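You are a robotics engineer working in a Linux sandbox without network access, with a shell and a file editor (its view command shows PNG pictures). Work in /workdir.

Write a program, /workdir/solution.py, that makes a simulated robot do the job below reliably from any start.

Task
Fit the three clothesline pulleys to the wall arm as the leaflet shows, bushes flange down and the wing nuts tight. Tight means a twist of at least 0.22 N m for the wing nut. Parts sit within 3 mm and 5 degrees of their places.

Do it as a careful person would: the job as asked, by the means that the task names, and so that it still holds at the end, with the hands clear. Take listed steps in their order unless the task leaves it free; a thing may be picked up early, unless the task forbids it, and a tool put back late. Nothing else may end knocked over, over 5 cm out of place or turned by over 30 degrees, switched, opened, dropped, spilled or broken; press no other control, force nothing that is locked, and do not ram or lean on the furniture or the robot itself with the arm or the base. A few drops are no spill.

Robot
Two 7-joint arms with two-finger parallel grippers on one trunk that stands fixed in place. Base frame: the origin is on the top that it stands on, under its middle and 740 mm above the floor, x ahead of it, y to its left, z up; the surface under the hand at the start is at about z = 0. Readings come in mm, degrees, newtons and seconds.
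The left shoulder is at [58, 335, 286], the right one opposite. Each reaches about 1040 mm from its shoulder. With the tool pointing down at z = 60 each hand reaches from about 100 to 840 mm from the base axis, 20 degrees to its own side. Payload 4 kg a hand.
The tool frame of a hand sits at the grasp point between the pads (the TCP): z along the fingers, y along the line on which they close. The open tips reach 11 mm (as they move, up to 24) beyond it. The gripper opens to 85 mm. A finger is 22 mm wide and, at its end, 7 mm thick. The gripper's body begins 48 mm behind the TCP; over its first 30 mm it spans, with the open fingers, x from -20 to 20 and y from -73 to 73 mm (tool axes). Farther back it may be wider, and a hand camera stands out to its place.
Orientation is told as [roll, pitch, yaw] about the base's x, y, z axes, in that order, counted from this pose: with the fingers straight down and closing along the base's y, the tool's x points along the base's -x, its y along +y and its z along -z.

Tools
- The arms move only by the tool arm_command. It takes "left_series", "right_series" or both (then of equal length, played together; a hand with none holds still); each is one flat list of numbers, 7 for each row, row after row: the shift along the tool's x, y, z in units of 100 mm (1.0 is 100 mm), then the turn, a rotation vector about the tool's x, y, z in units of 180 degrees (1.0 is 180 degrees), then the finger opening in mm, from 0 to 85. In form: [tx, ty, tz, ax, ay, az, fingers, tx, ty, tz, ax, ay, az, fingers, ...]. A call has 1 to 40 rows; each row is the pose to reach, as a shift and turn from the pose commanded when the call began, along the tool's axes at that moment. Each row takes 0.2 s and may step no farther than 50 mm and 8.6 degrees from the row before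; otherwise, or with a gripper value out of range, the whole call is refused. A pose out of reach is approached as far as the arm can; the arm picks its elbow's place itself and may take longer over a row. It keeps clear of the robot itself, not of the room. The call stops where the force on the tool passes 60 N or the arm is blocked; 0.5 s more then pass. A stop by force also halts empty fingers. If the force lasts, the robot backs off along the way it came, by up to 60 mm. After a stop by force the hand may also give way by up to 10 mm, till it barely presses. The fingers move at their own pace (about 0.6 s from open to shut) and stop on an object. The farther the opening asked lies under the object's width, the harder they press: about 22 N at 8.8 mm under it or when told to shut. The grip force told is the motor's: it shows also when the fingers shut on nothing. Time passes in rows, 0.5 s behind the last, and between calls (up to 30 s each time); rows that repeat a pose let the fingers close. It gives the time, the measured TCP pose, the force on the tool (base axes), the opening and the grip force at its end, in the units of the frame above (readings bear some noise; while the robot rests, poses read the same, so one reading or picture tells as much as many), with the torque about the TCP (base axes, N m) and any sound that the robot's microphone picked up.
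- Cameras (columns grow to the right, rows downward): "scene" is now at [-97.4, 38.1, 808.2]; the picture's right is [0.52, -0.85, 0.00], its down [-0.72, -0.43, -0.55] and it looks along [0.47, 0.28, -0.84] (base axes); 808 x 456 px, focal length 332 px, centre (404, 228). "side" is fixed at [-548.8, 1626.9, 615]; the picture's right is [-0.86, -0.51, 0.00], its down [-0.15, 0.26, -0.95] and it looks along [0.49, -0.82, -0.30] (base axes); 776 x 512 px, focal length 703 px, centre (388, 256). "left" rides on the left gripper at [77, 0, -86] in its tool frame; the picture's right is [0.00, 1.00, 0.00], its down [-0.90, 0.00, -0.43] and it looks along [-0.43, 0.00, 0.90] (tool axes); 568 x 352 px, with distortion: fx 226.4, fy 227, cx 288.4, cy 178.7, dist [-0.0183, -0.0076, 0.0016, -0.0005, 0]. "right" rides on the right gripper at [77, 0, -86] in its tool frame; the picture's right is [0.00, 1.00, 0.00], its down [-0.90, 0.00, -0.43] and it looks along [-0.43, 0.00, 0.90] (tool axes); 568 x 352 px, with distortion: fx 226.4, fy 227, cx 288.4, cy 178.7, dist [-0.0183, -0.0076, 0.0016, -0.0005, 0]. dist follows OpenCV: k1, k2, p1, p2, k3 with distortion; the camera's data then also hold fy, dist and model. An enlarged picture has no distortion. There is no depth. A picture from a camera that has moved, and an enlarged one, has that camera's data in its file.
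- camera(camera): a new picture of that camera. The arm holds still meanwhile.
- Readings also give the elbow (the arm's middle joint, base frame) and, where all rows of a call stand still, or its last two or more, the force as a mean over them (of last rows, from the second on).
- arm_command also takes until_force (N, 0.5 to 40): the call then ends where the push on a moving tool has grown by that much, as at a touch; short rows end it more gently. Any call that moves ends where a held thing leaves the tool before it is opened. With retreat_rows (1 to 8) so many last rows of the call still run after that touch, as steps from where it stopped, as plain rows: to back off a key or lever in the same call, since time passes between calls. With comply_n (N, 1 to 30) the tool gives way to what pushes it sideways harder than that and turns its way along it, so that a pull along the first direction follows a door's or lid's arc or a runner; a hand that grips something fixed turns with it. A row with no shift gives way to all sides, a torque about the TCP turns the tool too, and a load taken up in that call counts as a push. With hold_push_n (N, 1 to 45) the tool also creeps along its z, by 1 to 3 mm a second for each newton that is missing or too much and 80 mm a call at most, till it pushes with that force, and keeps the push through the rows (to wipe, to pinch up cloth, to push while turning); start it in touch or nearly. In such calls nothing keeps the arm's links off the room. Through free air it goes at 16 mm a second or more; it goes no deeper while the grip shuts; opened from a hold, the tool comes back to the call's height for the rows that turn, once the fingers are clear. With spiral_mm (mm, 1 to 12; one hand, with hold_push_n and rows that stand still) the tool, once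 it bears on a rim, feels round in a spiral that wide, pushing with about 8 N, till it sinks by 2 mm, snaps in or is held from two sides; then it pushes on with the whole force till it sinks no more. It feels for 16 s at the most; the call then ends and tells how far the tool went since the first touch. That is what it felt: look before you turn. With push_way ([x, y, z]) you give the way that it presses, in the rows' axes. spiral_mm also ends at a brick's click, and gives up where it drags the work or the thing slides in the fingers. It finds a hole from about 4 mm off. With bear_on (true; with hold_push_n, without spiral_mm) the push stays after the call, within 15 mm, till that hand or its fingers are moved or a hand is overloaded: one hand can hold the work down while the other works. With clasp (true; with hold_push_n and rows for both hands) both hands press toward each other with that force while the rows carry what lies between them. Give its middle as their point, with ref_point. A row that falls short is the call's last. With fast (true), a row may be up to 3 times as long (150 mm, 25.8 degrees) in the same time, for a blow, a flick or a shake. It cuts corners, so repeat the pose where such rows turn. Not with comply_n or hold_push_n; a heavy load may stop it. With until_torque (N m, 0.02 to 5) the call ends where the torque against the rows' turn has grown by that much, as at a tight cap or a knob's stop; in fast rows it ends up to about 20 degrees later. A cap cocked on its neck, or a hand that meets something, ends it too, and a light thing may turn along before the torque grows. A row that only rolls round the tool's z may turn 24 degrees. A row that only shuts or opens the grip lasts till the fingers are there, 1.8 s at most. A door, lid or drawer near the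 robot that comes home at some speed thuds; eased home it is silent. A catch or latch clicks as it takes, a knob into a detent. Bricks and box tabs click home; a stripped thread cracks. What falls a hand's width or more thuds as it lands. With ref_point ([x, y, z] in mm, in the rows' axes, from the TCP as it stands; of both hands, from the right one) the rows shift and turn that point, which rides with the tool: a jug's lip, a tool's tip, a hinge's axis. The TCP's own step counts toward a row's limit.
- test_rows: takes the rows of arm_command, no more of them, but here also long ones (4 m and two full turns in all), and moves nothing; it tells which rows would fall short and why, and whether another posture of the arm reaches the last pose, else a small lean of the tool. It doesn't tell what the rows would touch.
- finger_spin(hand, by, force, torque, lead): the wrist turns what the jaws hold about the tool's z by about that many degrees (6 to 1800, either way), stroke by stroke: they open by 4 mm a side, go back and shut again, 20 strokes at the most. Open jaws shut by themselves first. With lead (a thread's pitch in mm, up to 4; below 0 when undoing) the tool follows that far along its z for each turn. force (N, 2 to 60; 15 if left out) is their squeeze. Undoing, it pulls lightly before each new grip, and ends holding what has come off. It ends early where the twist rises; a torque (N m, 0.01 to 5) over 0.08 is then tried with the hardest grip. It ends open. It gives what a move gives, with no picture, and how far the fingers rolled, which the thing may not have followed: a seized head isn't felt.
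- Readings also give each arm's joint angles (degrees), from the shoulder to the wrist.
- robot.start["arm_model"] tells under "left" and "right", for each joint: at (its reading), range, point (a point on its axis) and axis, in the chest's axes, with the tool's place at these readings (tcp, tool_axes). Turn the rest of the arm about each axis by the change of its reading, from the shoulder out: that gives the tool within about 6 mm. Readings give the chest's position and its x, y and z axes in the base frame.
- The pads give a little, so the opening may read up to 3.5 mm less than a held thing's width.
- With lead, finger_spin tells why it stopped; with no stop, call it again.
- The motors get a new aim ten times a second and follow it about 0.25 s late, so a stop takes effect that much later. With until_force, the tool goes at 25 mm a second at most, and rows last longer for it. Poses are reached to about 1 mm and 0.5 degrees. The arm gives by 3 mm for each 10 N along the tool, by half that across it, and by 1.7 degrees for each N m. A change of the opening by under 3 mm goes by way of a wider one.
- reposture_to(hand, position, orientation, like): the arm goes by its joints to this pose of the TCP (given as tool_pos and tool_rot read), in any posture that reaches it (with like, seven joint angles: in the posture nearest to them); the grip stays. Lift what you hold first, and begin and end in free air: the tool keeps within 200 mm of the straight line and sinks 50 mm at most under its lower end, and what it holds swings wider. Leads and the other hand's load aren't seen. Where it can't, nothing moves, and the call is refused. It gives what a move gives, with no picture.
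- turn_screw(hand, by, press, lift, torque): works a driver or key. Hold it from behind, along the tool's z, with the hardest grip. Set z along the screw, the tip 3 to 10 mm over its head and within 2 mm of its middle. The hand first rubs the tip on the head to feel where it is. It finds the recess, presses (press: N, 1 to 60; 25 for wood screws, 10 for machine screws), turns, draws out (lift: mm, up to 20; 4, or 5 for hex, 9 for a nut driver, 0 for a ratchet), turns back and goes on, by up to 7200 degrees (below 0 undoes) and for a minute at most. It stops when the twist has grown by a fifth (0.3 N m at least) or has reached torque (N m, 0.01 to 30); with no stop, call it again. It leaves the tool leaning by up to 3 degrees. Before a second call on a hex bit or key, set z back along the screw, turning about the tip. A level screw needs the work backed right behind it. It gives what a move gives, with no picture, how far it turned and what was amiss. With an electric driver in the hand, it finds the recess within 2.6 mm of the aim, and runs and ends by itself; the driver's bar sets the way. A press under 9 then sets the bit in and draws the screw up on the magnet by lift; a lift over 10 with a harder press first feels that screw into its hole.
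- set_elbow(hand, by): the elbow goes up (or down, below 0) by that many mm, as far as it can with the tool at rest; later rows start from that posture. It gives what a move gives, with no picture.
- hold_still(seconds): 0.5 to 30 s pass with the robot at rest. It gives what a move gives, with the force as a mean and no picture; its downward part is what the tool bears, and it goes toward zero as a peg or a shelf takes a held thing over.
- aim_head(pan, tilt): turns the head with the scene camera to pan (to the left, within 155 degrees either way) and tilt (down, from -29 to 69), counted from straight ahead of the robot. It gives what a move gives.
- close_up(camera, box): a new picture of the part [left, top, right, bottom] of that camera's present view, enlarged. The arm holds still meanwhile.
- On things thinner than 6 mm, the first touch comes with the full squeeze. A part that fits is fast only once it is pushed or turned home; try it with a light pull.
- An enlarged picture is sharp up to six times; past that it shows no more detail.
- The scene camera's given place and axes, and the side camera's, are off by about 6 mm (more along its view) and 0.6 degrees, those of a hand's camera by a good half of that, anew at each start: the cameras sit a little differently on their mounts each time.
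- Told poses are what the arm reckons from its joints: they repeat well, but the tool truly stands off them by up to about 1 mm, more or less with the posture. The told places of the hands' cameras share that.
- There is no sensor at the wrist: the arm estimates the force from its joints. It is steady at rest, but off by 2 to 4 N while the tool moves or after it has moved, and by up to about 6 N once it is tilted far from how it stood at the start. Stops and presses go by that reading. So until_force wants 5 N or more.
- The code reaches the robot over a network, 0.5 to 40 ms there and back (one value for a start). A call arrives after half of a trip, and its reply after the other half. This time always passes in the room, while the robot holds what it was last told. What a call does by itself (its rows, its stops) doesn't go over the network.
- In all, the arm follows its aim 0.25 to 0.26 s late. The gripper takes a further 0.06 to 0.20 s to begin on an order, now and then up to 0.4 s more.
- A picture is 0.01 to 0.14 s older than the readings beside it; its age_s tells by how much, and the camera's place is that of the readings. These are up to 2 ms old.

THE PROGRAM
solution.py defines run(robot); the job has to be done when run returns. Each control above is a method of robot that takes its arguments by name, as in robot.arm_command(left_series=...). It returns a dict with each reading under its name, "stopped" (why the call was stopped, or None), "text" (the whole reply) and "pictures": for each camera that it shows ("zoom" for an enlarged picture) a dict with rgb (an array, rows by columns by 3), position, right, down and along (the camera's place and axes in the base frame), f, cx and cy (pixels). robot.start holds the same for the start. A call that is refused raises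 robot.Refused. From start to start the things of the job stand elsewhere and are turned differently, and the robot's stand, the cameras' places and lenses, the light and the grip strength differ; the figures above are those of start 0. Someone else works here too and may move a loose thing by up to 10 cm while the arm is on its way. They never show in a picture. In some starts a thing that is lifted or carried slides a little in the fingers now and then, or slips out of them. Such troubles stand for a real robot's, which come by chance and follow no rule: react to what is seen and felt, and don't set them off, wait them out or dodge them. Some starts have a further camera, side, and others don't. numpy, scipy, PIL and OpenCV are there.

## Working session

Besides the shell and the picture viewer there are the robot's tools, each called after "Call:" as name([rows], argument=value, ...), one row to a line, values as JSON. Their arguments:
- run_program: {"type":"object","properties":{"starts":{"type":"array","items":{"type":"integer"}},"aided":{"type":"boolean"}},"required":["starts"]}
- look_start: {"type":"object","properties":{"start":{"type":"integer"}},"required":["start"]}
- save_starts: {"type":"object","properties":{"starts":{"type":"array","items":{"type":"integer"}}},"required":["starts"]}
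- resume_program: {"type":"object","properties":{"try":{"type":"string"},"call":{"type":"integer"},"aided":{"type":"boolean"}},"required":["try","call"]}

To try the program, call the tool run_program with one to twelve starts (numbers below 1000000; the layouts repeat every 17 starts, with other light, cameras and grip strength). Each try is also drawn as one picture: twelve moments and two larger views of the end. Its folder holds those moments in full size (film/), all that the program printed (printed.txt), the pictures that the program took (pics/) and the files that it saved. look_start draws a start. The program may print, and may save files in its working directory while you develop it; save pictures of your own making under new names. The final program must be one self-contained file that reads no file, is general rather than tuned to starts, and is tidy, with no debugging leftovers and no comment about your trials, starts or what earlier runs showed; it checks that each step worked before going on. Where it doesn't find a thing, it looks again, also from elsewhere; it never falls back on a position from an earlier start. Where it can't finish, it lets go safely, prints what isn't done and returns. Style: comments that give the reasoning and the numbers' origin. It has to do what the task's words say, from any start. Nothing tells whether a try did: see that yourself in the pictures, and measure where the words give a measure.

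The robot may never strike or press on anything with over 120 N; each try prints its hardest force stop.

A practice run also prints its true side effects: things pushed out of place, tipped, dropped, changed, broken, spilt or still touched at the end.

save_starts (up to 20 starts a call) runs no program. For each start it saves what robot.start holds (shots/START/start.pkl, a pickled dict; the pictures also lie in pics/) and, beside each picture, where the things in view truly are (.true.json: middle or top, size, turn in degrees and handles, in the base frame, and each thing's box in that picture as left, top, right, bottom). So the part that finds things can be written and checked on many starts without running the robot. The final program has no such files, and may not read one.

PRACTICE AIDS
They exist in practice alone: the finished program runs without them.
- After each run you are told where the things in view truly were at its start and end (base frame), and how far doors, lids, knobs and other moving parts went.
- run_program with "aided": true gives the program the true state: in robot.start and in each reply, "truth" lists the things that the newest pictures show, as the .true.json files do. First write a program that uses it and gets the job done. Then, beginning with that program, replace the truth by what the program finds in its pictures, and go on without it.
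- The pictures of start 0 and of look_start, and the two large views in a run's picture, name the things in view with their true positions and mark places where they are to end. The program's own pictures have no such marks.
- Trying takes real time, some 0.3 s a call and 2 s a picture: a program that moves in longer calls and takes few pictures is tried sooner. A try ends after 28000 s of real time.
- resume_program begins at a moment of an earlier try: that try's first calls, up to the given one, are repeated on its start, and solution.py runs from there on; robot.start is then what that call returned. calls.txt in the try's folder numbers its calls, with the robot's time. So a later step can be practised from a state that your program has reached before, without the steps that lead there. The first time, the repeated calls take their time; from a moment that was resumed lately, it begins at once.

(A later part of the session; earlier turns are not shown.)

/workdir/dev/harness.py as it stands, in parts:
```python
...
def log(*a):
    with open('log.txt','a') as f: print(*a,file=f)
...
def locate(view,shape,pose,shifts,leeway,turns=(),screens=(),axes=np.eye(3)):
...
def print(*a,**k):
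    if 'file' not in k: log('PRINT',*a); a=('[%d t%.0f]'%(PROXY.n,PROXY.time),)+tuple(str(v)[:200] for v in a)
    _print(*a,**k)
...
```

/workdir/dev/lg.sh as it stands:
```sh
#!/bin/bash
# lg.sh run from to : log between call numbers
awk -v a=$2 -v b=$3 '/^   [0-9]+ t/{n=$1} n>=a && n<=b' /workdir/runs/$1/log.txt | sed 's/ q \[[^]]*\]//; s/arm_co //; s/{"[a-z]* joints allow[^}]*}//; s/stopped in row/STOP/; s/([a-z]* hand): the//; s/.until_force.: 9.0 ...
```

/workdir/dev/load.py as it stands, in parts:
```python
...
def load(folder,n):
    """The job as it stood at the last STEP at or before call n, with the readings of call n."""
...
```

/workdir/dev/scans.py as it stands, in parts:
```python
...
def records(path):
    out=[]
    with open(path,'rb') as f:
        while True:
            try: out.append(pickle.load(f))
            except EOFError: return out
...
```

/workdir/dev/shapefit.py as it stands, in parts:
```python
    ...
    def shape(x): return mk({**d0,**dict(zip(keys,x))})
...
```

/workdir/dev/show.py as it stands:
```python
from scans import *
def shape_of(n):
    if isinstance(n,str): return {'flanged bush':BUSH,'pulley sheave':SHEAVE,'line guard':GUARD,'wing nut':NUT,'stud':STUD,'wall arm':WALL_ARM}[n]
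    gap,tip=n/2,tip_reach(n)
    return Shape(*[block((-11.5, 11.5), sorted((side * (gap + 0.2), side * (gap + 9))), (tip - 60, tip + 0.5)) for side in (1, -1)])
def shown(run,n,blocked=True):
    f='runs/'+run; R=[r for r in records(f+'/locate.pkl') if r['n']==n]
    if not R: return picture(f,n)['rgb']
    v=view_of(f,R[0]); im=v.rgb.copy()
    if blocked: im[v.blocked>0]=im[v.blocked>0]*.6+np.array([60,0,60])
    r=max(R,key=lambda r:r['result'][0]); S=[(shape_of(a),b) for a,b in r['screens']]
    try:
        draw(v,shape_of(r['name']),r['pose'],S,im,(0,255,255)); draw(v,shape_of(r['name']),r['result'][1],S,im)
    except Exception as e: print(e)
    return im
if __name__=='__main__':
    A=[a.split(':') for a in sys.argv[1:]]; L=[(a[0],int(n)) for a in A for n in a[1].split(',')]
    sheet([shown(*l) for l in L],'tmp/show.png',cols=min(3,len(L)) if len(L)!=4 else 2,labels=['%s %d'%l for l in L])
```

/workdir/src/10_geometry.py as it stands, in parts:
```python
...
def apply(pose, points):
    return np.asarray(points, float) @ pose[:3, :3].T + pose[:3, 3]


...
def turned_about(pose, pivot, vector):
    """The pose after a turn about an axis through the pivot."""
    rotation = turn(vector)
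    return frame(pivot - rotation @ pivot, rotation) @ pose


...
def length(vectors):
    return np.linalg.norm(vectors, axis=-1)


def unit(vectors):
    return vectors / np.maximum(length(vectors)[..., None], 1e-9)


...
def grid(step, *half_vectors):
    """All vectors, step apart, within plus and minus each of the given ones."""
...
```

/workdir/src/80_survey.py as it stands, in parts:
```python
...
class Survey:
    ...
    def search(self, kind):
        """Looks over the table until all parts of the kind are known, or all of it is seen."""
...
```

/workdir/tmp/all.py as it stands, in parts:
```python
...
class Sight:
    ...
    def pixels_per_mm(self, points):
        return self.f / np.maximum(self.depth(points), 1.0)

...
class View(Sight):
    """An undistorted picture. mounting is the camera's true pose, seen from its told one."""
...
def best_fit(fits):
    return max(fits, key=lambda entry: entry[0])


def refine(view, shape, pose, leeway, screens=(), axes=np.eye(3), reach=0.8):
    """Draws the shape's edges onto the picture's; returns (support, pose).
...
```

```bash
cd /workdir; for r in 4 9 10 13 15; do echo == $r; grep "^TIGHTEN\|twist ->\|^PRINT" runs/016_start$r/log.txt | sed 's/  twist -> //; s/, False//; s/ 0.0s//; s/PRINT Trying anew//; s/\.[0-9][0-9]//' | cut -c1-50| tr '\n' ' ' | sed 's/TIGHTEN/\nTIGHTEN/g' | cut -c1-420; echo; done; grep -h "find_table\|find_leaflet\|find_deck" runs/016_start15/log.txt | head -20
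```

```text
== 4
: the wall arm is not where it was. : the wall arm is not where it was. : the wall arm is not where it was. : the wall arm is not seen well. 
TIGHTEN 0 (136) 0.1s (182) (201) (182) (183) (201) (182) (183) (181) (202) (186) (155, True) 0.1s 
TIGHTEN 2 (89) (182) 0.1s (182) 0.1s (189) (180) (184) 0.1s (199) (199) (202) 0.1s (202) 0.2s (203) (182) (62, True) : no posture with a free way to it reaches the pla 
TIGHTEN 1 (120) (181) (181) (182) 0.2s (199) (202) (182) (183) (183) (186) 0.1s (184) (184) 0.2s (35, True) PRINT All three pulleys are fitted and tight. PRINT end real 3113 cpu 107 

== 9

TIGHTEN 0 (210) (181) (180) (180) (180) (180) (180) (180) (180) (180) (180) (180) (49, True) 
TIGHTEN 1 (135) (179) (180) (180) (180) (180) (180) (180) (180) (180) (180) (182) (32, True) 
TIGHTEN 2 (210) (202) (180) (180) (180) (180) (180) (180) (180) (180) (180) (102, True) PRINT All three pulleys are fitted and tight. PRINT end real 1888 cpu 77 

== 10
: the wall arm is not where it was. : the bush is no longer there. 
TIGHTEN 0 (134) (180) (179) (180) (180) (180) (179) (180) (180) (180) (180) (182) (40, True) 
TIGHTEN 2 (57) (180) (179) (179) (180) (179) (180) (179) (179) (180) (179) (180) (89, True) 
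TIGHTEN 1 (210) (180) (179) (180) (180) (180) (180) (179) (180) (180) (180) (126, True) PRINT All three pulleys are fitted and tight. PRINT end real 2017 cpu 92 

== 13
: the fingers met something above the sheave. : the left arm did not get there: stopped in row 1 : the wing nut has left the left hand. 
TIGHTEN 1 (90) (180) (180) (180) (179) (180) (180) (180) (180) (180) (180) (181) (54, True) : the wing nut has left the left hand. 
TIGHTEN 0 (210) (201) (180) (180) (179) (180) (180) (180) (180) (181) (181) (91, True) : no wing nut can be brought to a stud. : no wing nut can be brought to a stud. : no wing nut can be brought to a stud. : no wing nut can be brought to a stud. : no wing nut can be brought to a stud. : no wing nut can be brought to a stud. : no wing nut can be brought to a stud. : the wing nut is no longer there. : no wing nut can 

== 15
: table, leaflet and wall arm are not all seen. : table, leaflet and wall arm are not all seen. 
TIGHTEN 1 (59) (180) (180) (180) (180) (180) (180) (180) (180) (180) (180) (179) (90, True) : the place is not where it is seen from afar. : the wing nut has left the right hand. : no posture with a free way to it reaches the pla : no posture with a free way to it reaches the pla : no posture with a free way to it reaches the pla : no posture with a free way to it reaches the pla : no posture with a free way to it re
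TIGHTEN 0 (104) (180) (181) (180) (180) (180) (180) (180) (180) (180) (180) (181) (47, True) : the wall arm is not seen well. : no wing nut can be brought to a stud. : the wing nut is no longer there. : no wing nut can be brought to a stud. : the wing nut is no longer there. : no wing nut can be brought to a stud. : the wing nut is no longer there. : no posture with a free way to it reaches the pla : the wing nut is 

  find_table -> (0.43800724, [1682.96 1291.38    0.      0.      0.     -7.5 ]) 0.1s
  find_leaflet -> (0.30053127, [1240.52 1006.46    0.      0.      0.     -5.62]) 0.5s
  find_deck -> (0.37655246, [1192.4  704.9    0.     0.     0.    84. ]) 1.8s
  find_leaflet -> (0.3741311, [1238.74  732.61    0.      0.      0.      3.75]) 0.4s
  find_deck -> (0.110113434, [1193.63  679.82    0.      0.      0.     63.  ]) 1.7s
  find_leaflet -> (0.05964781, [1212.74  726.61    0.      0.      0.    -42.5 ]) 0.4s
  find_deck -> (0.1007937, [1172.5   644.02    0.      0.      0.     23.5 ]) 1.7s
  find_table -> (0.44161156, [1716.18 1246.88    0.      0.      0.     -9.  ]) 0.1s
  find_leaflet -> (0.3493327, [1224.01  774.15    0.      0.      0.      4.12]) 0.4s
  find_deck -> (0.13120887, [1232.17  703.99    0.      0.      0.     42.5 ]) 1.6s
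  find_leaflet -> (0.35190782, [1236.    716.94    0.      0.      0.     -0.25]) 0.4s
  find_deck -> (0.17082588, [1192.18  609.4     0.      0.      0.     27.  ]) 1.7s
  find_leaflet -> (0.30177313, [1235.03  854.97    0.      0.      0.      0.38]) 0.4s
  find_deck -> (0.15599222, [1196.69  671.81    0.      0.      0.     27.5 ]) 1.7s
  find_table -> (0.4266575, [320. 100.   0.   0.   0.   0.]) 0.1s
  find_leaflet -> (0.73768675, [502.    90.     0.     0.     0.     1.87]) 0.4s
  find_deck -> (0.9737844, [188.  197.5   0.    0.    0.   10. ]) 1.7s
  find_leaflet -> (0.65920645, [515.1   87.39   0.     0.     0.     0.  ]) 0.0s
  find_deck -> (0.7674237, [199.82 196.58   0.     0.     0.    10.5 ]) 0.1s
  find_deck -> (0.8454823, [196.55 199.51   0.     0.     0.    11.  ]) 0.2s
```

```bash
cd /workdir; cat > dev/tw.py <<'E'
import sys,json,re
f='runs/'+sys.argv[1]; L=open(f+'/log.txt').read().split('\n'); out=None
for l in L:
    if l.startswith('TIGHTEN'): print(l)
    if l.startswith('TWIST'): out=[]
    m=re.match(r'\s+(\d+) t\d+ arm_co (\w) (\d+) (.*?)\[.*?\] \[.*?, .*?, (.*?)\] F \[.*?, .*?, (.*?)\] T (\S+) op (\S+)',l)
    if m and out is not None:
        big='torque' in m[4]
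        if not out: out.append('#'+m[1]+m[2])
        out.append(('<%s%s ' %(round(float(m[5])),'S' if 'stopped' in l else '') if big or len(out)==1 else '')+m[7]+('/%.0f'%float(m[6]) if big or len(out)<4 else ''))
    if 'twist ->' in l: print('  ',' '.join(out if len(out)<26 else out[:14]+['..']+out[-10:]),l[10:-5]); out=None
E
python3 dev/tw.py 016_start4
```

```text
TIGHTEN 0
   #412l <177 0.18/11 <104S 0.3/2 0.3/12 0.3 0.3 0.26 0.25 0.17 0.32 0.34 0.42 0.48 0.4 0.42 0.4 0.43 0.32 0.31 0.2 0.24 0.27 0.23 0.13 0.15  (136.79, False)
   #442l <-136 0.22/10 <42 0.32/12  (182.02, False)
   #450l <-116 0.26/10 <42 0.39/9  (201.90, False)
   #458l <-136 0.25/12 <42 0.13/10  (182.00, False)
   #466l <-134 0.27/11 <42 0.42/10  (183.66, False)
   #474l <-116 0.3/9 <42 0.32/10  (201.68, False)
   #482l <-136 0.45/10 <42 0.36/11  (182.24, False)
   #490l <-135 0.3/11 <42 0.14/10  (183.10, False)
   #498l <-136 0.25/10 <42 0.36/10  (181.86, False)
   #506l <-116 0.39/10 <42 0.24/10  (202.35, False)
   #514l <-132 0.3/11 <42 0.29/11  (186.27, False)
   #522l <-134 0.17/10 <-153S 0.24/1 0.26/10 0.19 0.26 0.32 0.32 0.26 0.13 0.24 0.23 0.19 0.21 .. 0.22 0.23 0.27 0.33 0.32 0.32 0.44 0.43 0.5 0.56  (155.72, True)
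TIGHTEN 2
   #615l <161 0.33/15 <72 0.21/13  (89.38, False)
   #623l <-107 0.23/12 <110S 0.41/1 0.39/20 0.45 0.43 0.33 0.24 0.25 0.27 0.32 0.35 0.36 0.31 0.43 0.37 0.34  (182.35, False)
   #645l <-108 0.3/10 <163S 0.39/-1 0.41/12 0.42 0.45 0.51 0.42 0.35 0.39 0.34 0.36 0.3 0.29 .. 0.28 0.29 0.25 0.32 0.27 0.37 0.27 0.25 0.24 0.32  (182.82, False)
   #685l <-98 0.31/12 <72 0.39/15  (189.63, False)
   #693l <-107 0.34/14 <72 0.44/10  (180.86, False)
   #701l <-106 0.08/12 <-150S 0.21/1 0.2/14 0.26 0.19 0.3 0.36 0.29 0.37 0.39 0.36 0.28 0.41 .. 0.05 0.16 0.08 0.09 0.19 0.27 0.26 0.19 0.16 0.19  (184.64, False)
   #757l <-88 0.19/12 <72 0.31/12  (199.89, False)
   #765l <-89 0.31/12 <72 0.3/15  (199.58, False)
   #773l <-87 0.15/15 <-131S 0.27/2 0.25/14 0.42 0.35 0.36 0.28 0.26 0.25 0.23 0.21 0.36 0.34 .. 0.41 0.29 0.26 0.2 0.27 0.26 0.27 0.28 0.36 0.36  (202.91, False)
   #835l <-86 0.14/12 <-99S 0.25/3 0.29/14 0.25 0.28 0.25 0.35 0.42 0.37 0.27 0.22 0.31 0.3 .. 0.21 0.27 0.25 0.28 0.33 0.22 0.16 0.08 0.21 0.21  (202.25, False)
   #907l <-85 0.25/13 <90S 0.39/0 0.44/17 0.44 0.25 0.25 0.35 0.28 0.3  (203.43, False)
   #922l <-106 0.36/14 <72 0.19/10  (182.45, False)
   #930l <-97 0.25/13 <-150S 0.23/3 0.31/16 0.41 0.42 0.63  (62.03, True)
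TIGHTEN 1
   #983l <162 0.19/13 <42 0.22/12  (120.05, False)
   #991l <-136 0.49/11 <43 0.06/12  (181.40, False)
   #999l <-136 0.42/12 <43 0.29/12  (181.78, False)
   #1007l <-135 0.28/11 <156S 0.49/1 0.48/12 0.37 0.38 0.37 0.28 0.29 0.18 0.2 0.14 0.15 0.23 .. 0.51 0.45 0.34 0.46 0.37 0.36 0.32 0.26 0.27 0.2  (182.38, False)
   #1054l <-118 0.34/12 <43 0.15/12  (199.15, False)
   #1062l <-115 0.32/11 <43 0.22/11  (202.22, False)
   #1070l <-135 0.32/12 <43 0.27/11  (182.34, False)
   #1078l <-134 0.46/12 <43 0.57/11  (183.11, False)
   #1086l <-134 0.32/15 <43 0.32/11  (183.05, False)
   #1094l <-132 0.26/12 <114S 0.36/0 0.4/12 0.5 0.42 0.39 0.43 0.33 0.32 0.29 0.26 0.18 0.25 .. 0.36 0.49 0.46 0.5 0.49 0.43 0.43 0.4 0.35 0.28  (186.56, False)
   #1127l <-133 0.21/11 <43 0.47/12  (184.33, False)
   #1135l <-135 0.16/11 <166S 0.43/1 0.4/13 0.19 0.25 0.37 0.39 0.31 0.19 0.19 0.19 0.21 0.2 .. 0.35 0.26 0.24 0.27 0.27 0.35 0.4 0.39 0.33 0.42  (184.47, False)
   #1186l <-115 0.28/11 <-144S 0.25/2 0.3/14 0.48 0.59  (35.51, True)
```

```bash
cd /workdir; for r in 9 10 13 15; do python3 dev/tw.py 016_start$r | grep -B2 True | cut -c1-200; done
```

```text
   #380r <-75 0.04/3 <105 -0.09/4  (180.08, False)
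   #388r <-75 0.05/7 <105 0.22/9  (180.68, False)
   #396r <-52 -0.04/9 <-84S -0.06/1 0.0/8 0.3 0.37 0.49 0.41 0.49 0.6  (49.25, True)
--
   #521r <-75 0.0/10 <105 0.04/7  (180.38, False)
   #529r <-75 0.1/9 <106S 0.08/-1 0.07/7 0.42  (182.46, False)
   #539r <-50 0.02/9 <-74S -0.05/0 -0.01/9 0.38 0.57 0.51  (32.91, True)
--
   #653r <-74 -0.01/8 <105 -0.06/8  (180.85, False)
   #661r <-75 -0.04/9 <105 0.08/7  (180.37, False)
   #669r <-75 0.1/9 <-166S -0.1/0 -0.07/8 0.39 0.47 0.51 0.63  (102.44, True)
   #408r <-76 -0.01/4 <104 -0.07/1  (180.12, False)
   #416r <-76 -0.05/5 <105S -0.06/-2 -0.04/4 0.34  (182.48, False)
   #426r <-51 -0.01/3 <-77S -0.18/-1 -0.18/4 0.21 0.38 0.44 0.5 0.64  (40.62, True)
--
   #565r <-1 -0.01/6 <179 -0.09/3  (179.99, False)
   #573r <-1 0.01/4 <179 0.12/5  (180.07, False)
   #581r <-1 0.01/7 <-72S -0.41/-1 -0.3/7 0.05 0.38 0.4 0.41 0.49 0.52  (89.01, True)
--
   #703l <-152 -0.08/12 <28 0.0/9  (180.15, False)
   #711l <-152 -0.02/13 <28 -0.2/13  (180.10, False)
   #719l <-151 -0.24/13 <100S -0.45/2 -0.34/19 -0.09 0.17 0.17 0.27 0.59 0.66  (126.96, True)
   #420l <-178 0.14/9 <2 0.08/12  (180.27, False)
   #428l <-177 0.16/9 <2 0.1/12  (181.42, False)
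   #436l <-173 0.05/12 <154S -0.07/-0 -0.03/9 0.3 0.42 0.34 0.43 0.48 0.45 0.59  (54.11, True)
--
   #591l <-161 0.08/9 <18 0.07/14  (181.03, False)
   #599l <-161 0.08/14 <18 0.23/15  (181.06, False)
   #607l <-161 0.04/10 <116S -0.1/0 0.04/16 0.33 0.51 0.51  (91.76, True)
   #415r <-18 0.06/7 <161 0.05/7  (180.18, False)
   #423r <-19 -0.02/8 <162 -0.02/7  (179.92, False)
   #431r <-18 -0.05/6 <-84S -0.29/2 -0.2/10 0.08 0.31 0.34 0.34 0.49 0.46 0.51 0.63  (90.12, True)
--
   #710r <-65 0.02/8 <115 0.04/6  (180.21, False)
   #718r <-64 -0.02/9 <115 0.02/9  (181.00, False)
   #726r <-58 0.03/9 <-90S -0.22/-1 -0.15/7 0.28 0.35 0.24 0.55 0.5  (47.39, True)
```

```bash
cd /workdir; F='^ *travel ->\|^TRAVEL\|make_room\|MAKE_ROOM\|identify\|^TWIST\|twist ->'; dev/lg.sh 016_start4 438 470 150 | grep -v "$F"; echo ...;  dev/lg.sh 016_start4 565 580 150 | grep -v "$F"
```

```text
 locate wing nut 0.84 [419.6 281.1 51.5 -0.1 0.4 -46.1] moved [ 0.8 -0.3 0.3] true [421.0,282.0] z52.0 yaw -136.0 tilt 0 0.6s
 439 t715 l 2 {f} [419.5,281.4,79.7] [0.1,-0.2,40.6] F [-0.1,0.1,-0.4] T 0.04 op 56.5 
 440 t719 l 16 [419.9,281.5,79.8] [-0.1,0.1,-135.5] F [0.2,1.4,0.7] T 0.14 op 56.5 
 441 t720 l 1 [419.1,281.7,79.3] [-0.2,0.1,-135.8] F [-1.2,2.9,0.9] T 0.22 op 17.2 
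 442 t721 l 1 [419.1,281.6,79.3] [-0.2,0.1,-135.8] F [-2.7,2.3,10.1] T 0.22 op 17.2 
 443 t725 l 16 {t} [418.9,281.2,78.7] [0.3,-0.4,42.3] F [-4.7,1.1,12.5] T 0.32 op 16.0 
 444 t726 l 1 [419.1,281.0,78.7] [0.2,-0.3,42.3] F [0.0,-0.7,1.3] T 0.28 op 56.5 
 locate wing nut 0.84 [419.5 281. 51. -0.1 -0.4 153.7] moved [-0. -0.1 0.1] true [421.0,282.0] z51.0 yaw 64.0 tilt 0 0.5s
 447 t728 l 1 {f} [419.1,281.1,78.7] [0.2,-0.3,42.3] F [0.1,-0.8,0.9] T 0.29 op 56.5 
 448 t732 l 17 [419.3,281.1,78.5] [0.0,0.1,-115.7] F [0.2,0.4,0.7] T 0.17 op 56.5 
 449 t734 l 1 [419.3,281.1,78.6] [-0.1,0.1,-115.8] F [-0.5,0.6,0.2] T 0.24 op 17.2 
 450 t734 l 1 [419.3,281.1,78.5] [0.0,0.1,-115.8] F [-2.6,1.0,9.6] T 0.26 op 17.2 
 451 t740 l 17 {t} [420.8,283.0,77.8] [0.2,-0.4,42.3] F [0.3,4.1,9.2] T 0.39 op 17.2 
 452 t741 l 1 [420.8,282.9,77.8] [0.2,-0.4,42.3] F [0.6,-0.8,-0.3] T 0.36 op 56.1 
 locate wing nut 0.85 [419.7 280.9 50.2 -0.1 0.4 -46.2] moved [ 0.1 -0.1 -0.1] true [421.0,282.0] z50.0 yaw -136.0 tilt 0 0.6s
 455 t744 l 1 {f} [419.4,280.5,77.6] [0.2,-0.5,42.3] F [0.3,0.5,-0.6] T 0.39 op 56.1 
 456 t747 l 16 [419.4,280.9,77.7] [0.0,0.1,-135.5] F [-0.3,1.0,-0.3] T 0.3 op 56.1 
 457 t748 l 1 [419.1,281.4,77.9] [-0.1,0.1,-136.0] F [-1.5,2.4,1.4] T 0.27 op 17.2 
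 458 t749 l 1 [419.1,281.3,77.9] [-0.2,0.1,-136.0] F [-5.0,3.1,11.6] T 0.25 op 17.2 
 459 t753 l 16 {t} [420.8,282.6,77.2] [0.2,-0.4,42.2] F [0.0,4.6,10.3] T 0.13 op 17.2 
 460 t755 l 1 [420.8,282.6,77.1] [0.2,-0.4,42.2] F [0.6,0.0,1.0] T 0.1 op 56.1 
 locate wing nut 0.82 [419.7 280.7 49.6 -0. -0.5 135.5] moved [ 0.1 -0.1 0. ] true [421.0,282.0] z50.0 yaw 45.0 tilt 0 0.6s
 463 t757 l 1 {f} [420.0,280.6,77.0] [0.3,-0.4,42.2] F [0.1,0.3,0.8] T 0.08 op 56.1 
 464 t761 l 16 [419.8,280.8,77.1] [-0.1,0.2,-134.1] F [0.5,0.0,1.7] T 0.33 op 56.1 
 465 t762 l 1 [419.1,281.0,77.1] [-0.2,0.2,-134.2] F [-0.9,0.7,0.7] T 0.25 op 17.2 
 466 t763 l 1 [419.1,281.0,77.1] [-0.2,0.2,-134.2] F [-4.3,0.6,10.8] T 0.27 op 17.2 
 467 t767 l 16 {t} [419.1,281.1,76.4] [0.0,-0.4,42.2] F [-3.8,1.1,10.3] T 0.42 op 16.0 
 468 t769 l 1 [419.3,281.0,76.5] [-0.1,-0.3,42.1] F [-0.9,-0.6,0.3] T 0.34 op 55.6 
 locate wing nut 0.84 [420. 280.8 49. 0.1 0.4 -26.5] moved [0.3 0.1 0.1] true [421.0,282.0] z49.0 yaw -117.0 tilt 0 0.6s
...
 565 t890 l 1 [421.0,280.1,72.3] [-0.3,-0.8,84.4] F [0.2,0.8,10.0] T 0.32 op 16.8 
 566 t890 l 1 [421.0,280.0,72.2] [-0.2,-0.7,81.5] F [-2.5,0.5,10.7] T 0.32 op 16.4 
 567 t891 l 1 [420.9,280.1,72.1] [-0.3,-0.8,78.6] F [-1.7,-0.4,10.6] T 0.44 op 16.4 
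 568 t892 l 1 [421.0,280.1,72.1] [-0.2,-0.7,75.5] F [-2.6,-0.8,10.1] T 0.43 op 16.0 
 569 t892 l 1 [420.9,280.2,72.1] [-0.2,-0.7,72.8] F [-2.3,0.3,12.3] T 0.5 op 16.0 
 570 t893 l 1 [420.9,280.2,72.0] [0.0,-0.6,69.4] F [-2.9,0.1,9.9] T 0.56 op 16.0 
 571 t895 l 1 [421.0,280.1,72.0] [0.0,-0.5,69.3] F [-0.2,0.2,0.0] T 0.5 op 56.7 
 locate wing nut 0.73 [ 421. 279.7 44.6 -0.3 -0.2 -178.3] moved [ 0.3 -0.2 0. ] true [422.0,281.0] z45.0 yaw 92.0 tilt 0 0.6s
 574 t898 l 4 [420.1,280.5,116.4] [0.0,-0.6,69.4] F [-0.3,-0.3,-1.3] T 0.35 op 56.7 
STEP at call 574 real 1456 cpu 73 [4,3,3] [array([-2.3,-2.4,1.9]),array([-1.4,5.7,0.9])] loose 2
MEASURE_WALL_ARM
 575 t903 repost l 0 [449.8,148.1,380.4] [-0.2,0.0,35.0] F [1.4,1.7,0.3] T 0.27 op 56.7 
 find_deck -> (0.7146361,[393.99 311.73 0. 0. 0. -49. ]) 0.2s
 locate wall arm 0.25 [391.8 316.7 -0.1 -0. -0. -49.6] moved [ 12.4 -12.1 -0.1] true [368.0,342.0] z0.0 yaw 131.0 tilt 0 0.3s
 locate wall arm 0.46 [368.1 339.8 -0. 0. -0. 132. ] moved [-14.7 14.6 -0. ] true [368.0,342.0] z0.0 yaw 131.0 tilt 0 0.2s
STEP at call 577 real 1465 cpu 76 [4,3,3] [array([-2.3,-2.4,1.9]),array([-1.4,5.7,0.9])] loose 2
SEARCH wing nut
BEST_SHIFT
 best_shift -> arr(3,) 0.0s
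PAIRING wing nut
 pairing -> (wing nut[ -74. -146. 0. -79.] tilt 0,2,(left,load(w41 lean 0),0.00),(left,load(w41 lean 0),0.00)) 0.5s
PICK (left,load(w41 lean 0),0.00) wing nut[ -74. -146. 0. -79.] tilt 0
 578 t906 l 1 [449.8,148.4,380.1] [-0.1,0.1,35.1] F [1.7,0.8,1.0] T 0.28 op 55.6 
 579 t909 repost r 0 [317.4,-23.7,379.4] [-0.1,-0.1,-129.8] F [0.1,0.5,0.7] T 0.07 op 77.3 
 580 t911 repost l 0 [313.7,212.0,380.2] [0.0,0.0,35.6] F [0.9,-0.5,1.1] T 0.2 op 55.6 
```

```bash
cd /workdir; python3 - <<'E'
import json
for run,ns in (('016_start13',(283,286,288,289,290)),('016_start4',(571,573))):
  for l in open(f'runs/{run}/calls.jsonl'):
    c=json.loads(l)
    if c['n'] in ns:
        r=c['r']; print(c['n'],c['name'],r.get('left_tool_pos'),r.get('left_opening'),r.get('left_finger_force'),r.get('left_torque'),r.get('heard'))
        for t in r.get('truth') or []:
            if t['name']=='wing nut' and t['centre'][2]>40: print('    ',{k:v for k,v in t.items() if 'box' not in k})
E
grep -h "^ *[0-9]* t.*STOP\|locate wing nut" runs/016_start9/log.txt | head -0
for r in 4 9 10 13 15; do grep -A14 "^REFIT_LOAD" runs/016_start$r/log.txt | grep -B3 "^INSPECT_STUD" >/dev/null; awk '/^MOUNT/{m=1} /^INSPECT|^PRINT/{m=0} m&&/op (39|40|41)\./&&/arm_co/' runs/016_start$r/log.txt | sed 's/ q \[[^]]*\]//; s/arm_co //; s/stopped in row.*/STOP/; s/.until_force.: 9.0/f/; s/  */ /g; s/, /,/g' | cut -c1-110; done; grep -h "^INSPECT" -A1 runs/016_start*/log.txt | grep "wing nut" | cut -c1-170
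```

```text
283 close_up None None None None None
     {'name': 'wing nut', 'centre': [271.0, 255.0, 107.0], 'size': [41.0, 19.0, 22.0], 'yaw': -151.0, 'tilt': 1, 'foot_top_z': [95.0, 118.0]}
286 arm_command [279.9, 213.8, 89.1] 40.4 31.6 [0.1, -0.14, 0.2] None
     {'name': 'wing nut', 'centre': [280.0, 213.0, 70.0], 'size': [41.0, 19.0, 22.0], 'yaw': -150.0, 'tilt': 1, 'foot_top_z': [59.0, 81.0]}
288 arm_command [280.2, 213.9, 82.1] 40.0 31.8 [-0.09, -0.09, 0.19] None
     {'name': 'wing nut', 'centre': [281.0, 213.0, 63.0], 'size': [41.0, 19.0, 22.0], 'yaw': -150.0, 'tilt': 0, 'foot_top_z': [52.0, 74.0]}
289 arm_command [281.4, 214.8, 82.6] 15.2 32.3 [0.07, 0.0, -0.05] None
     {'name': 'wing nut', 'centre': [280.0, 213.0, 63.0], 'size': [41.0, 19.0, 22.0], 'yaw': -160.0, 'tilt': 0, 'foot_top_z': [52.0, 74.0]}
290 arm_command [282.6, 214.5, 126.2] 4.0 28.0 [0.07, -0.08, 0.12] None
     {'name': 'wing nut', 'centre': [281.0, 213.0, 101.0], 'size': [41.0, 19.0, 22.0], 'yaw': -138.0, 'tilt': 1, 'foot_top_z': [90.0, 112.0]}
571 arm_command [421.0, 280.1, 72.0] 56.7 0.1 [-0.01, -0.14, 0.5] None
     {'name': 'wing nut', 'centre': [422.0, 281.0, 56.0], 'size': [41.0, 19.0, 22.0], 'yaw': 92.0, 'tilt': 0, 'foot_top_z': [45.0, 67.0]}
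573 close_up None None None None None
     {'name': 'wing nut', 'centre': [422.0, 281.0, 56.0], 'size': [41.0, 19.0, 22.0], 'yaw': 92.0, 'tilt': 0, 'foot_top_z': [45.0, 67.0]}
 397 t666 l 9 [421.1,282.9,89.0] [-0.1,-5.0,177.2] F [1.2,-0.5,0.7] T 0.26 op 40.3 {"left joints allow a turn 
 399 t668 l 5 {f} [421.5,282.8,82.0] [-0.1,-4.9,177.2] F [0.2,0.4,4.3] T 0.31 op 40.3 {"left joints allow a tu
 400 t671 l 12 [419.4,281.2,81.7] [-0.1,-4.9,87.3] F [-0.5,3.0,4.5] T 0.15 op 40.3 {"left joints allow a turn 
 600 t946 l 9 [280.6,437.6,88.7] [0.3,0.1,161.3] F [-0.2,0.6,0.3] T 0.36 op 40.3 {"left joints allow a turn ab
 602 t948 l 5 {f} [280.7,437.9,82.0] [0.3,0.1,161.3] F [1.8,-0.1,0.5] T 0.38 op 40.3 STOP
 603 t952 l 12 [283.0,438.1,81.4] [0.2,-0.5,71.2] F [-2.8,1.6,-0.6] T 0.34 op 40.3 {"left joints allow a turn 
 968 t1356 l 9 [354.8,356.1,89.2] [0.1,-16.9,162.3] F [0.8,1.8,0.7] T 0.55 op 40.3 {"left joints allow a turn 
 970 t1359 l 5 {f} [355.1,356.8,82.3] [0.1,-17.0,162.3] F [0.4,-0.2,4.3] T 0.33 op 40.3 {"left joints allow a 
 971 t1362 l 12 [351.4,354.8,81.5] [0.1,-17.5,72.5] F [-0.7,3.1,3.6] T 0.27 op 40.3 {"left joints allow a turn
 285 t445 r 9 [284.8,264.0,88.2] [-0.1,-0.1,-44.8] F [1.4,1.2,0.7] T -0.01 op 40.3 {"right joints allow a turn
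 287 t448 r 5 {f} [285.4,264.2,83.2] [-0.1,0.0,-44.8] F [-0.3,-1.0,3.7] T -0.03 op 40.3 {"right joints allow a
 288 t450 r 12 [286.9,264.4,83.1] [-0.2,0.1,-134.9] F [-0.7,-0.4,5.1] T 0.01 op 40.3 {"right joints allow a tu
 426 t671 r 9 [285.7,159.3,88.7] [-0.3,0.0,-119.9] F [0.8,-0.1,2.5] T 0.12 op 40.3 {"right joints allow a turn
 428 t673 r 5 {f} [285.9,159.1,82.2] [-0.3,0.0,-119.9] F [0.8,-0.5,1.7] T 0.11 op 40.3 {"right joints allow a 
 429 t676 r 12 [286.2,157.9,82.0] [-0.3,-0.1,150.2] F [0.7,-1.9,5.5] T 0.12 op 40.3 {"right joints allow a tur
 566 t893 r 9 [285.0,53.4,88.5] [-0.2,0.1,-30.2] F [1.5,0.8,-0.6] T -0.01 op 40.3 {"right joints allow a turn 
 568 t896 r 5 {f} [285.2,53.8,82.2] [-0.1,0.1,-30.2] F [1.0,-1.6,3.9] T 0.07 op 40.3 {"right joints allow a tu
 569 t899 r 12 [285.0,53.7,81.9] [-0.2,-0.1,-120.2] F [0.8,0.4,2.5] T 0.29 op 40.3 {"right joints allow a turn
 313 t491 r 9 [409.3,244.7,88.6] [-0.1,-0.3,-120.8] F [1.4,-0.6,-3.9] T 0.13 op 40.3 {"right joints allow a tu
 315 t493 r 5 {f} [409.2,244.6,82.4] [0.0,-0.2,-120.8] F [0.8,1.5,-0.5] T 0.17 op 40.3 {"right joints allow a 
 316 t496 r 12 [409.0,244.0,82.0] [-0.2,-0.3,149.3] F [1.7,1.5,-0.5] T 0.06 op 40.3 {"right joints allow a tur
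 468 t735 r 9 [200.8,251.7,88.6] [0.0,-0.1,-107.4] F [1.8,-0.4,-3.5] T 0.05 op 40.0 {"right joints allow a tur
 470 t737 r 5 {f} [200.4,251.5,82.8] [0.1,-0.1,-107.4] F [-0.7,-1.1,-1.0] T 0.07 op 40.0 {"right joints allow 
 471 t740 r 12 [200.6,251.1,82.5] [0.1,-0.3,162.8] F [-0.1,-0.7,-0.4] T 0.04 op 40.0 {"right joints allow a tu
 616 t982 l 9 [304.2,249.5,89.0] [0.0,-0.1,-121.8] F [-0.5,-1.6,0.0] T 0.0 op 40.3 {"left joints allow a turn 
 618 t984 l 5 {f} [304.1,249.0,82.1] [0.0,-0.1,-121.8] F [-3.0,0.0,2.5] T -0.13 op 40.3 {"left joints allow a 
 619 t987 l 12 [303.4,250.8,81.9] [-0.2,0.2,148.6] F [1.0,1.7,3.0] T -0.04 op 40.3 {"left joints allow a turn 
 286 t462 l 9 [279.9,213.8,89.1] [-0.1,-0.2,106.2] F [-0.7,-0.3,0.0] T 0.2 op 40.4 {"left joints allow a turn 
 288 t465 l 5 {f} [280.2,213.9,82.1] [0.0,-0.2,106.2] F [-0.2,0.7,0.2] T 0.19 op 40.0 STOP
 325 t577 l 9 [283.2,110.8,89.4] [0.0,0.0,-88.2] F [1.8,-0.7,-1.2] T 0.26 op 40.4 {"left joints allow a turn a
 327 t579 l 5 {f} [283.2,110.7,82.2] [-0.1,0.1,-88.2] F [-1.7,-0.3,2.8] T 0.07 op 40.4 {"left joints allow a t
 328 t582 l 12 [283.2,110.0,81.8] [-0.2,0.1,-178.1] F [-1.7,-0.9,2.6] T 0.07 op 40.4 {"left joints allow a tur
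 504 t990 l 9 [284.2,215.6,86.7] [-0.5,-0.4,-117.0] F [1.4,-0.1,-2.4] T 0.26 op 40.4 {"left joints allow a tur
 506 t992 l 5 {f} [284.3,215.3,79.8] [-0.6,-0.4,-117.0] F [1.4,-1.2,1.6] T 0.21 op 40.4 {"left joints allow a 
 507 t995 l 12 [284.6,213.9,79.4] [-0.5,-0.4,152.9] F [-2.0,-3.4,-0.4] T 0.19 op 40.4 {"left joints allow a tu
 319 t502 r 9 [156.5,190.3,89.1] [0.0,0.0,-139.0] F [-0.2,-1.6,1.0] T 0.02 op 40.5 {"right joints allow a turn
 321 t505 r 5 {f} [156.4,190.1,82.2] [0.0,0.0,-139.0] F [0.1,-2.3,4.0] T -0.02 op 40.5 {"right joints allow a 
 322 t508 r 12 [156.7,190.5,81.9] [-0.1,0.1,131.2] F [0.4,-1.4,3.7] T -0.02 op 40.5 {"right joints allow a tur
 614 t1254 l 9 [261.5,211.8,89.0] [0.4,-5.1,-141.0] F [-0.1,-0.8,-0.2] T 0.13 op 40.5 {"left joints allow a tu
 616 t1256 l 5 {f} [261.3,212.4,83.3] [0.5,-5.1,-141.0] F [-1.1,-0.7,6.0] T 0.25 op 40.5 {"left joints allow a
 617 t1259 l 12 [261.3,210.6,82.7] [0.4,-4.9,129.2] F [-2.6,-4.7,5.6] T 0.11 op 40.5 {"left joints allow a tur
```

```bash
cd /workdir; F='^ *travel ->\|^TRAVEL\|make_room\|MAKE_ROOM\|identify\|^TWIST\|twist ->'; dev/lg.sh 016_start13 268 280 170 | grep -v "$F"; cat > dev/held.py <<'E'
import json,sys,numpy as np
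from scipy.spatial.transform import Rotation as R
# the held part's true place in the tool frame, call by call
f,a,b=sys.argv[1],int(sys.argv[2]),int(sys.argv[3])
for l in open(f'runs/{f}/calls.jsonl'):
    c=json.loads(l); r=c['r']
    if not a<=c['n']<=b or 'left_tool_pos' not in r: continue
    for h in('left','right'):
        p=np.array(r[h+'_tool_pos']); A=R.from_euler('xyz',r[h+'_tool_rot'],degrees=True).as_matrix()@np.diag([-1,1,-1])
        for t in r.get('truth') or []:
            d=np.array(t['centre'])-p
            if np.linalg.norm(d)<45 and t['name']!='wall arm': print(c['n'],c['name'][:6],h,r['time_s'],t['name'],(d@A).round(1),'yaw',round((t['yaw']-r[h+'_tool_rot'][2])%180),'tilt',t['tilt'],'op',r[h+'_opening'])
E
python3 dev/held.py 016_start13 270 283; python3 dev/held.py 016_start13 456 462;  python3 dev/held.py 016_start15 474 478
```

```text
 locate line guard 0.76 [286.2 2.7 8.7 0.1 -0.1 -89. ] moved [-0.4 -0.5 0.1] true [285.0,2.0] z9.0 yaw -89.0 tilt 0 1.8s
 inspect_stud -> True 1.8s
STEP at call 269 real 644 cpu 50 [3,3,3] [array([1.9,0.6,0.8]),array([-1.4,3.1,-3.4])] loose 3
SEARCH wing nut
BEST_SHIFT
 best_shift -> arr(3,) 0.0s
PAIRING wing nut
 pairing -> (wing nut[ 331. -239. 0. 54.] tilt 0,0,(left,load(w41 lean 0),0.00),(left,load(w41 lean 0),0.00)) 0.9s
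PICK (left,load(w41 lean 0),0.00) wing nut[ 331. -239. 0. 54.] tilt 0
 270 t438 l 1 [285.1,0.8,111.9] [-0.4,-17.1,91.4] F [-0.2,0.5,-0.9] T 0.16 op 55.2 
 271 t440 repost r 0 [313.3,-448.7,380.0] [0.2,0.0,154.7] F [2.1,3.2,-0.3] T 0.29 op 77.2 
 272 t443 repost l 0 [331.4,-238.5,115.6] [0.0,-0.1,54.3] F [1.7,-0.3,-1.7] T 0.13 op 55.2 
 locate wing nut 0.55 [ 335.2 -237.9 -0.3 0. -0. 41.6] moved [ 3.9 0.7 -0.3] true [334.0,-238.0] z0.0 yaw 144.0 tilt 0 0.2s
SCAN left
 276 t449 l 20 {f} [335.1,-238.0,29.6] [-0.1,-0.1,41.8] F [0.4,0.0,-0.3] T 0.13 op 55.2 
 277 t450 l 1 [335.1,-238.0,29.9] [-0.1,-0.1,41.5] F [0.2,-0.4,-0.3] T 0.14 op 40.4 
 278 t452 l 8 [335.4,-237.7,125.6] [-0.1,-0.1,41.5] F [-0.5,0.6,-3.8] T 0.09 op 40.4 
MOUNT left 0
 279 t455 repost l 0 [400.2,25.4,142.7] [0.0,-0.3,72.7] F [0.6,-0.3,-1.8] T 0.13 op 40.4 
 280 t458 repost l 0 [270.3,256.5,125.9] [-0.1,-0.2,105.8] F [-0.3,-0.5,-0.4] T 0.08 op 40.4 
276 arm_co left 448.7 wing nut [ 0.9  0.8 18.6] yaw 102 tilt 0 op 55.2
277 arm_co left 450.4 wing nut [ 1.5  0.  18.9] yaw 104 tilt 1 op 40.4
278 arm_co left 452.5 wing nut [ 1.9 -0.  18.6] yaw 104 tilt 1 op 40.4
279 repost left 455.1 wing nut [ 1.5 -0.2 18.7] yaw 103 tilt 1 op 40.4
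280 repost left 457.7 wing nut [ 1.7 -0.2 18.9] yaw 103 tilt 1 op 40.4
281 hold_s left 458.7 wing nut [ 1.9 -0.1 18.8] yaw 103 tilt 1 op 40.4
458 arm_co left 809.7 wing nut [-0.5 -2.1 18.8] yaw 90 tilt 0 op 54.9
459 arm_co left 811.3 wing nut [-0.5  0.  18.9] yaw 90 tilt 1 op 40.4
460 arm_co left 813.5 wing nut [-1.  -0.1 18.4] yaw 90 tilt 1 op 40.4
474 arm_co right 760.1 wing nut [ 0.7 -0.2 19. ] yaw 90 tilt 0 op 55.7
475 arm_co right 761.5 wing nut [ 0.8 -0.2 19. ] yaw 90 tilt 0 op 40.5
476 arm_co right 763.6 wing nut [ 0.5  0.3 19.3] yaw 90 tilt 0 op 40.5
477 repost right 764.4 wing nut [ 0.3  0.5 19.4] yaw 90 tilt 0 op 40.5
```

```bash
cd /workdir; cat > dev/reg.py <<'E'
from show import *
import functools
@functools.lru_cache(None)
def index(folder):
    calls=[int(l.split()[0]) for l in open(folder+'/calls.txt') if 'close_up' in l]
    files=sorted(glob.glob(folder+'/pics/*_zoom.png'),key=lambda p:int(os.path.basename(p).split('_')[0]))
    return dict(zip(calls[::-1],files[::-1])) if len(files)<=len(calls) else dict(zip(calls,files))
def view(f,r):
    p=index(f)[r['n']]; j=json.load(open(p[:-3]+'json')); j['rgb']=cv2.imread(p)[...,::-1].copy()
    v=View(j,r['mounting']); v.blocked=cv2.imdecode(r['blocked'],0); return v
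def cases(pattern,names=None):
    for f in sorted(glob.glob(pattern)):
        if not os.path.exists(f+'/locate.pkl'): continue
        for r in records(f+'/locate.pkl'):
            if r['n'] in index(f) and (names is None or r['name'] in names): yield f,r
def rerun(f,r,fn):
    return fn(view(f,r),shape_of(r['name']),r['pose'],r['shifts'],r['leeway'],r['turns'],[(shape_of(a),b) for a,b in r['screens']],r['axes'])
E
cat > dev/t20.py <<'E'
from reg import *
import collections
def locate2(view, shape, pose, shifts, leeway, turns=(), screens=(), axes=np.eye(3)):
    step = max(min(length(shifts[0]) / 8, shape.radius / 10), 1 / view.pixels_per_mm(pose[:3, 3]))
    for _ in range(2):
        turn_step = np.degrees(1.5 * step / shape.radius)
        poses = [turned_about(pose, apply(pose, shape.middle), vector) for vector in grid(turn_step, *turns)]
        _, pose = search(view, shape, poses, grid(step, *shifts), step, screens)[0]
        shifts = [unit(half) * step * 4/3 for half in shifts]
        turns = [unit(half) * turn_step * 4/3 for half in turns]
        step /= 3
    return refine(view, shape, pose, leeway, screens, axes, reach=max(0.8, 6 * step))
part=int(sys.argv[1]); out=[]
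for k,(f,r) in enumerate(cases('runs/016_*')):
    if k%2!=part or (r['name']=='wing nut' and r['result'][0]<.3 and k%8>1) : continue
    t=time.process_time(); s,p=rerun(f,r,locate2); out.append((f,r['n'],r['name'],len(r['turns']),float(r['result'][0]),float(s),length((p-r['result'][1])[:3,3]),time.process_time()-t))
pickle.dump(out,open(f'tmp/reg{part}.pkl','wb'))
E
cat > dev/t21.py <<'E'
import pickle,numpy as np
R=sum((pickle.load(open(f'tmp/reg{k}.pkl','rb')) for k in(0,1)),[])
for name in sorted({r[2] for r in R}):
    A=[r for r in R if r[2]==name]; print(name,len(A),'time %.2f max %.1f'%(np.mean([r[7] for r in A]),max(r[7] for r in A)))
    print('   better',[(r[0][14:],r[1],round(r[4],2),round(r[5],2)) for r in A if r[5]>r[4]+.07 and r[5]>.4][:14])
    print('   worse',[(r[0][14:],r[1],round(r[4],2),round(r[5],2)) for r in A if r[5]<r[4]-.07 and r[4]>.4][:14])
E
cd /workdir; (timeout 550 python3 dev/t20.py 0 &  timeout 550 python3 dev/t20.py 1; wait); python3 dev/t21.py
```

```text
flanged bush 160 time 0.19 max 1.1
   better [('10', 98, 0.63, 0.71), ('10', 123, 0.63, 0.72), ('13', 63, 0.58, 0.84), ('5', 146, 0.67, 0.77), ('5', 164, 0.63, 0.72), ('10', 106, 0.25, 0.91), ('13', 97, 0.57, 0.81), ('4', 55, 0.65, 0.77), ('4', 113, 0.58, 0.81), ('4', 133, 0.54, 0.71), ('5', 139, 0.65, 0.74), ('9', 115, 0.66, 0.85)]
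   worse [('15', 70, 0.8, 0.6)]
line guard 122 time 0.77 max 2.9
   better []
   worse [('4', 275, 0.46, 0.36)]
pulley sheave 217 time 0.22 max 0.6
   better [('15', 180, 0.49, 0.7), ('5', 366, 0.47, 0.58), ('5', 405, 0.47, 0.58), ('5', 555, 0.47, 0.8)]
   worse []
stud 72 time 0.13 max 0.2
   better [('10', 86, 0.17, 0.5), ('4', 88, 0.06, 0.54), ('5', 129, 0.12, 0.57)]
   worse []
wall arm 219 time 0.18 max 0.5
   better []
   worse []
wing nut 485 time 0.75 max 1.5
   better [('10', 451, 0.49, 0.7), ('10', 456, 0.47, 0.66), ('13', 773, 0.78, 0.85), ('13', 795, 0.46, 0.59), ('15', 496, 0.39, 0.47), ('15', 782, 0.32, 0.44), ('10', 29, 0.5, 0.6), ('10', 447, 0.57, 0.72), ('13', 26, 0.48, 0.6), ('13', 274, 0.55, 0.74), ('15', 261, 0.54, 0.63), ('15', 564, 0.42, 0.77), ('9', 29, 0.48, 0.62), ('9', 31, 0.44, 0.64)]
   worse [('13', 657, 0.43, 0.22), ('15', 483, 0.65, 0.31), ('13', 650, 0.52, 0.26), ('13', 695, 0.58, 0.4)]
```

```bash
cd /workdir; cat > dev/t20.py <<'E'
from reg import *
def variant(K,div,wide):
  def locate(view, shape, pose, shifts, leeway, turns=(), screens=(), axes=np.eye(3)):
    step = max(min(length(shifts[0]) / 8, shape.radius / div), 1 / view.pixels_per_mm(pose[:3, 3]))
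    def round_about(pose, shifts, turns, step):
        turn_step = np.degrees(1.5 * step / shape.radius)
        poses = [turned_about(pose, apply(pose, shape.middle), vector) for vector in grid(turn_step, *turns)]
        return search(view, shape, poses, grid(step, *shifts), step, screens)
    near=[unit(half) * step * 4/3 for half in shifts], [unit(half) * np.degrees(wide * step / shape.radius) for half in turns]
    _,pose=best_fit(round_about(rough,*near,step/3)[0] for s,rough in round_about(pose,shifts,turns,step)[:K] if s or K)
    return refine(view, shape, pose, leeway, screens, axes, reach=max(0.8, 2 * step/3))
  return locate
V=[variant(1,10,2),variant(4,10,1),variant(3,14,1),variant(1,14,2)]
part=int(sys.argv[1]); out=[]
for k,(f,r) in enumerate(cases('runs/016_*')):
    s=r['result'][0]
    if k%2!=part or (s>.72 and k%16>1) or (r['name']=='wing nut' and s<.3 and k%8>1) or r['name']=='wall arm': continue
    row=[s]; T=[]
    for v in V:
        t=time.process_time(); row.append(rerun(f,r,v)[0]); T.append(time.process_time()-t)
    out.append((f[14:],r['n'],r['name'],np.array(row,float),T))
    pickle.dump(out,open(f'tmp/reg{part}.pkl','wb'))
E
cat > dev/t21.py <<'E'
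import pickle,numpy as np
np.set_printoptions(precision=2,suppress=True)
R=sum((pickle.load(open(f'tmp/reg{k}.pkl','rb')) for k in(0,1)),[])
for name in sorted({r[2] for r in R}):
    A=[r for r in R if r[2]==name]; S=np.array([r[3] for r in A]); good=S.max(1)>.45
    print(name,len(A),good.sum(),'time',np.mean([r[4] for r in A],0),'misses',(S<S.max(1)[:,None]-.07)[good].sum(0))
    for r,g in zip(A,good):
        if g and (r[3][1:].min()<r[3].max()-.1): print('     ',r[0],r[1],r[3])
E
(timeout 570 python3 dev/t20.py 0 &  timeout 570 python3 dev/t20.py 1; wait); python3 dev/t21.py
```

```text
flanged bush 23 13 time [0.25 0.3  0.49 0.47] misses [5 0 0 0 1]
      13 63 [0.58 0.84 0.84 0.84 0.58]
line guard 29 28 time [0.69 0.83 0.77 0.69] misses [0 0 0 0 0]
pulley sheave 28 22 time [0.19 0.23 0.25 0.22] misses [1 0 0 0 0]
stud 31 31 time [0.12 0.12 0.13 0.12] misses [1 0 0 0 0]
wing nut 252 103 time [0.66 0.77 1.05 0.99] misses [16  9  4  2  6]
      13 467 [0.46 0.4  0.43 0.48 0.36]
      13 657 [0.43 0.22 0.27 0.55 0.44]
      13 781 [0.34 0.34 0.34 0.53 0.53]
      15 483 [0.65 0.31 0.65 0.65 0.65]
      15 770 [0.27 0.27 0.31 0.51 0.51]
      13 633 [0.36 0.39 0.54 0.6  0.6 ]
      13 650 [0.52 0.26 0.46 0.45 0.45]
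      13 695 [0.58 0.4  0.58 0.58 0.4 ]
      13 763 [0.32 0.33 0.33 0.53 0.53]
```

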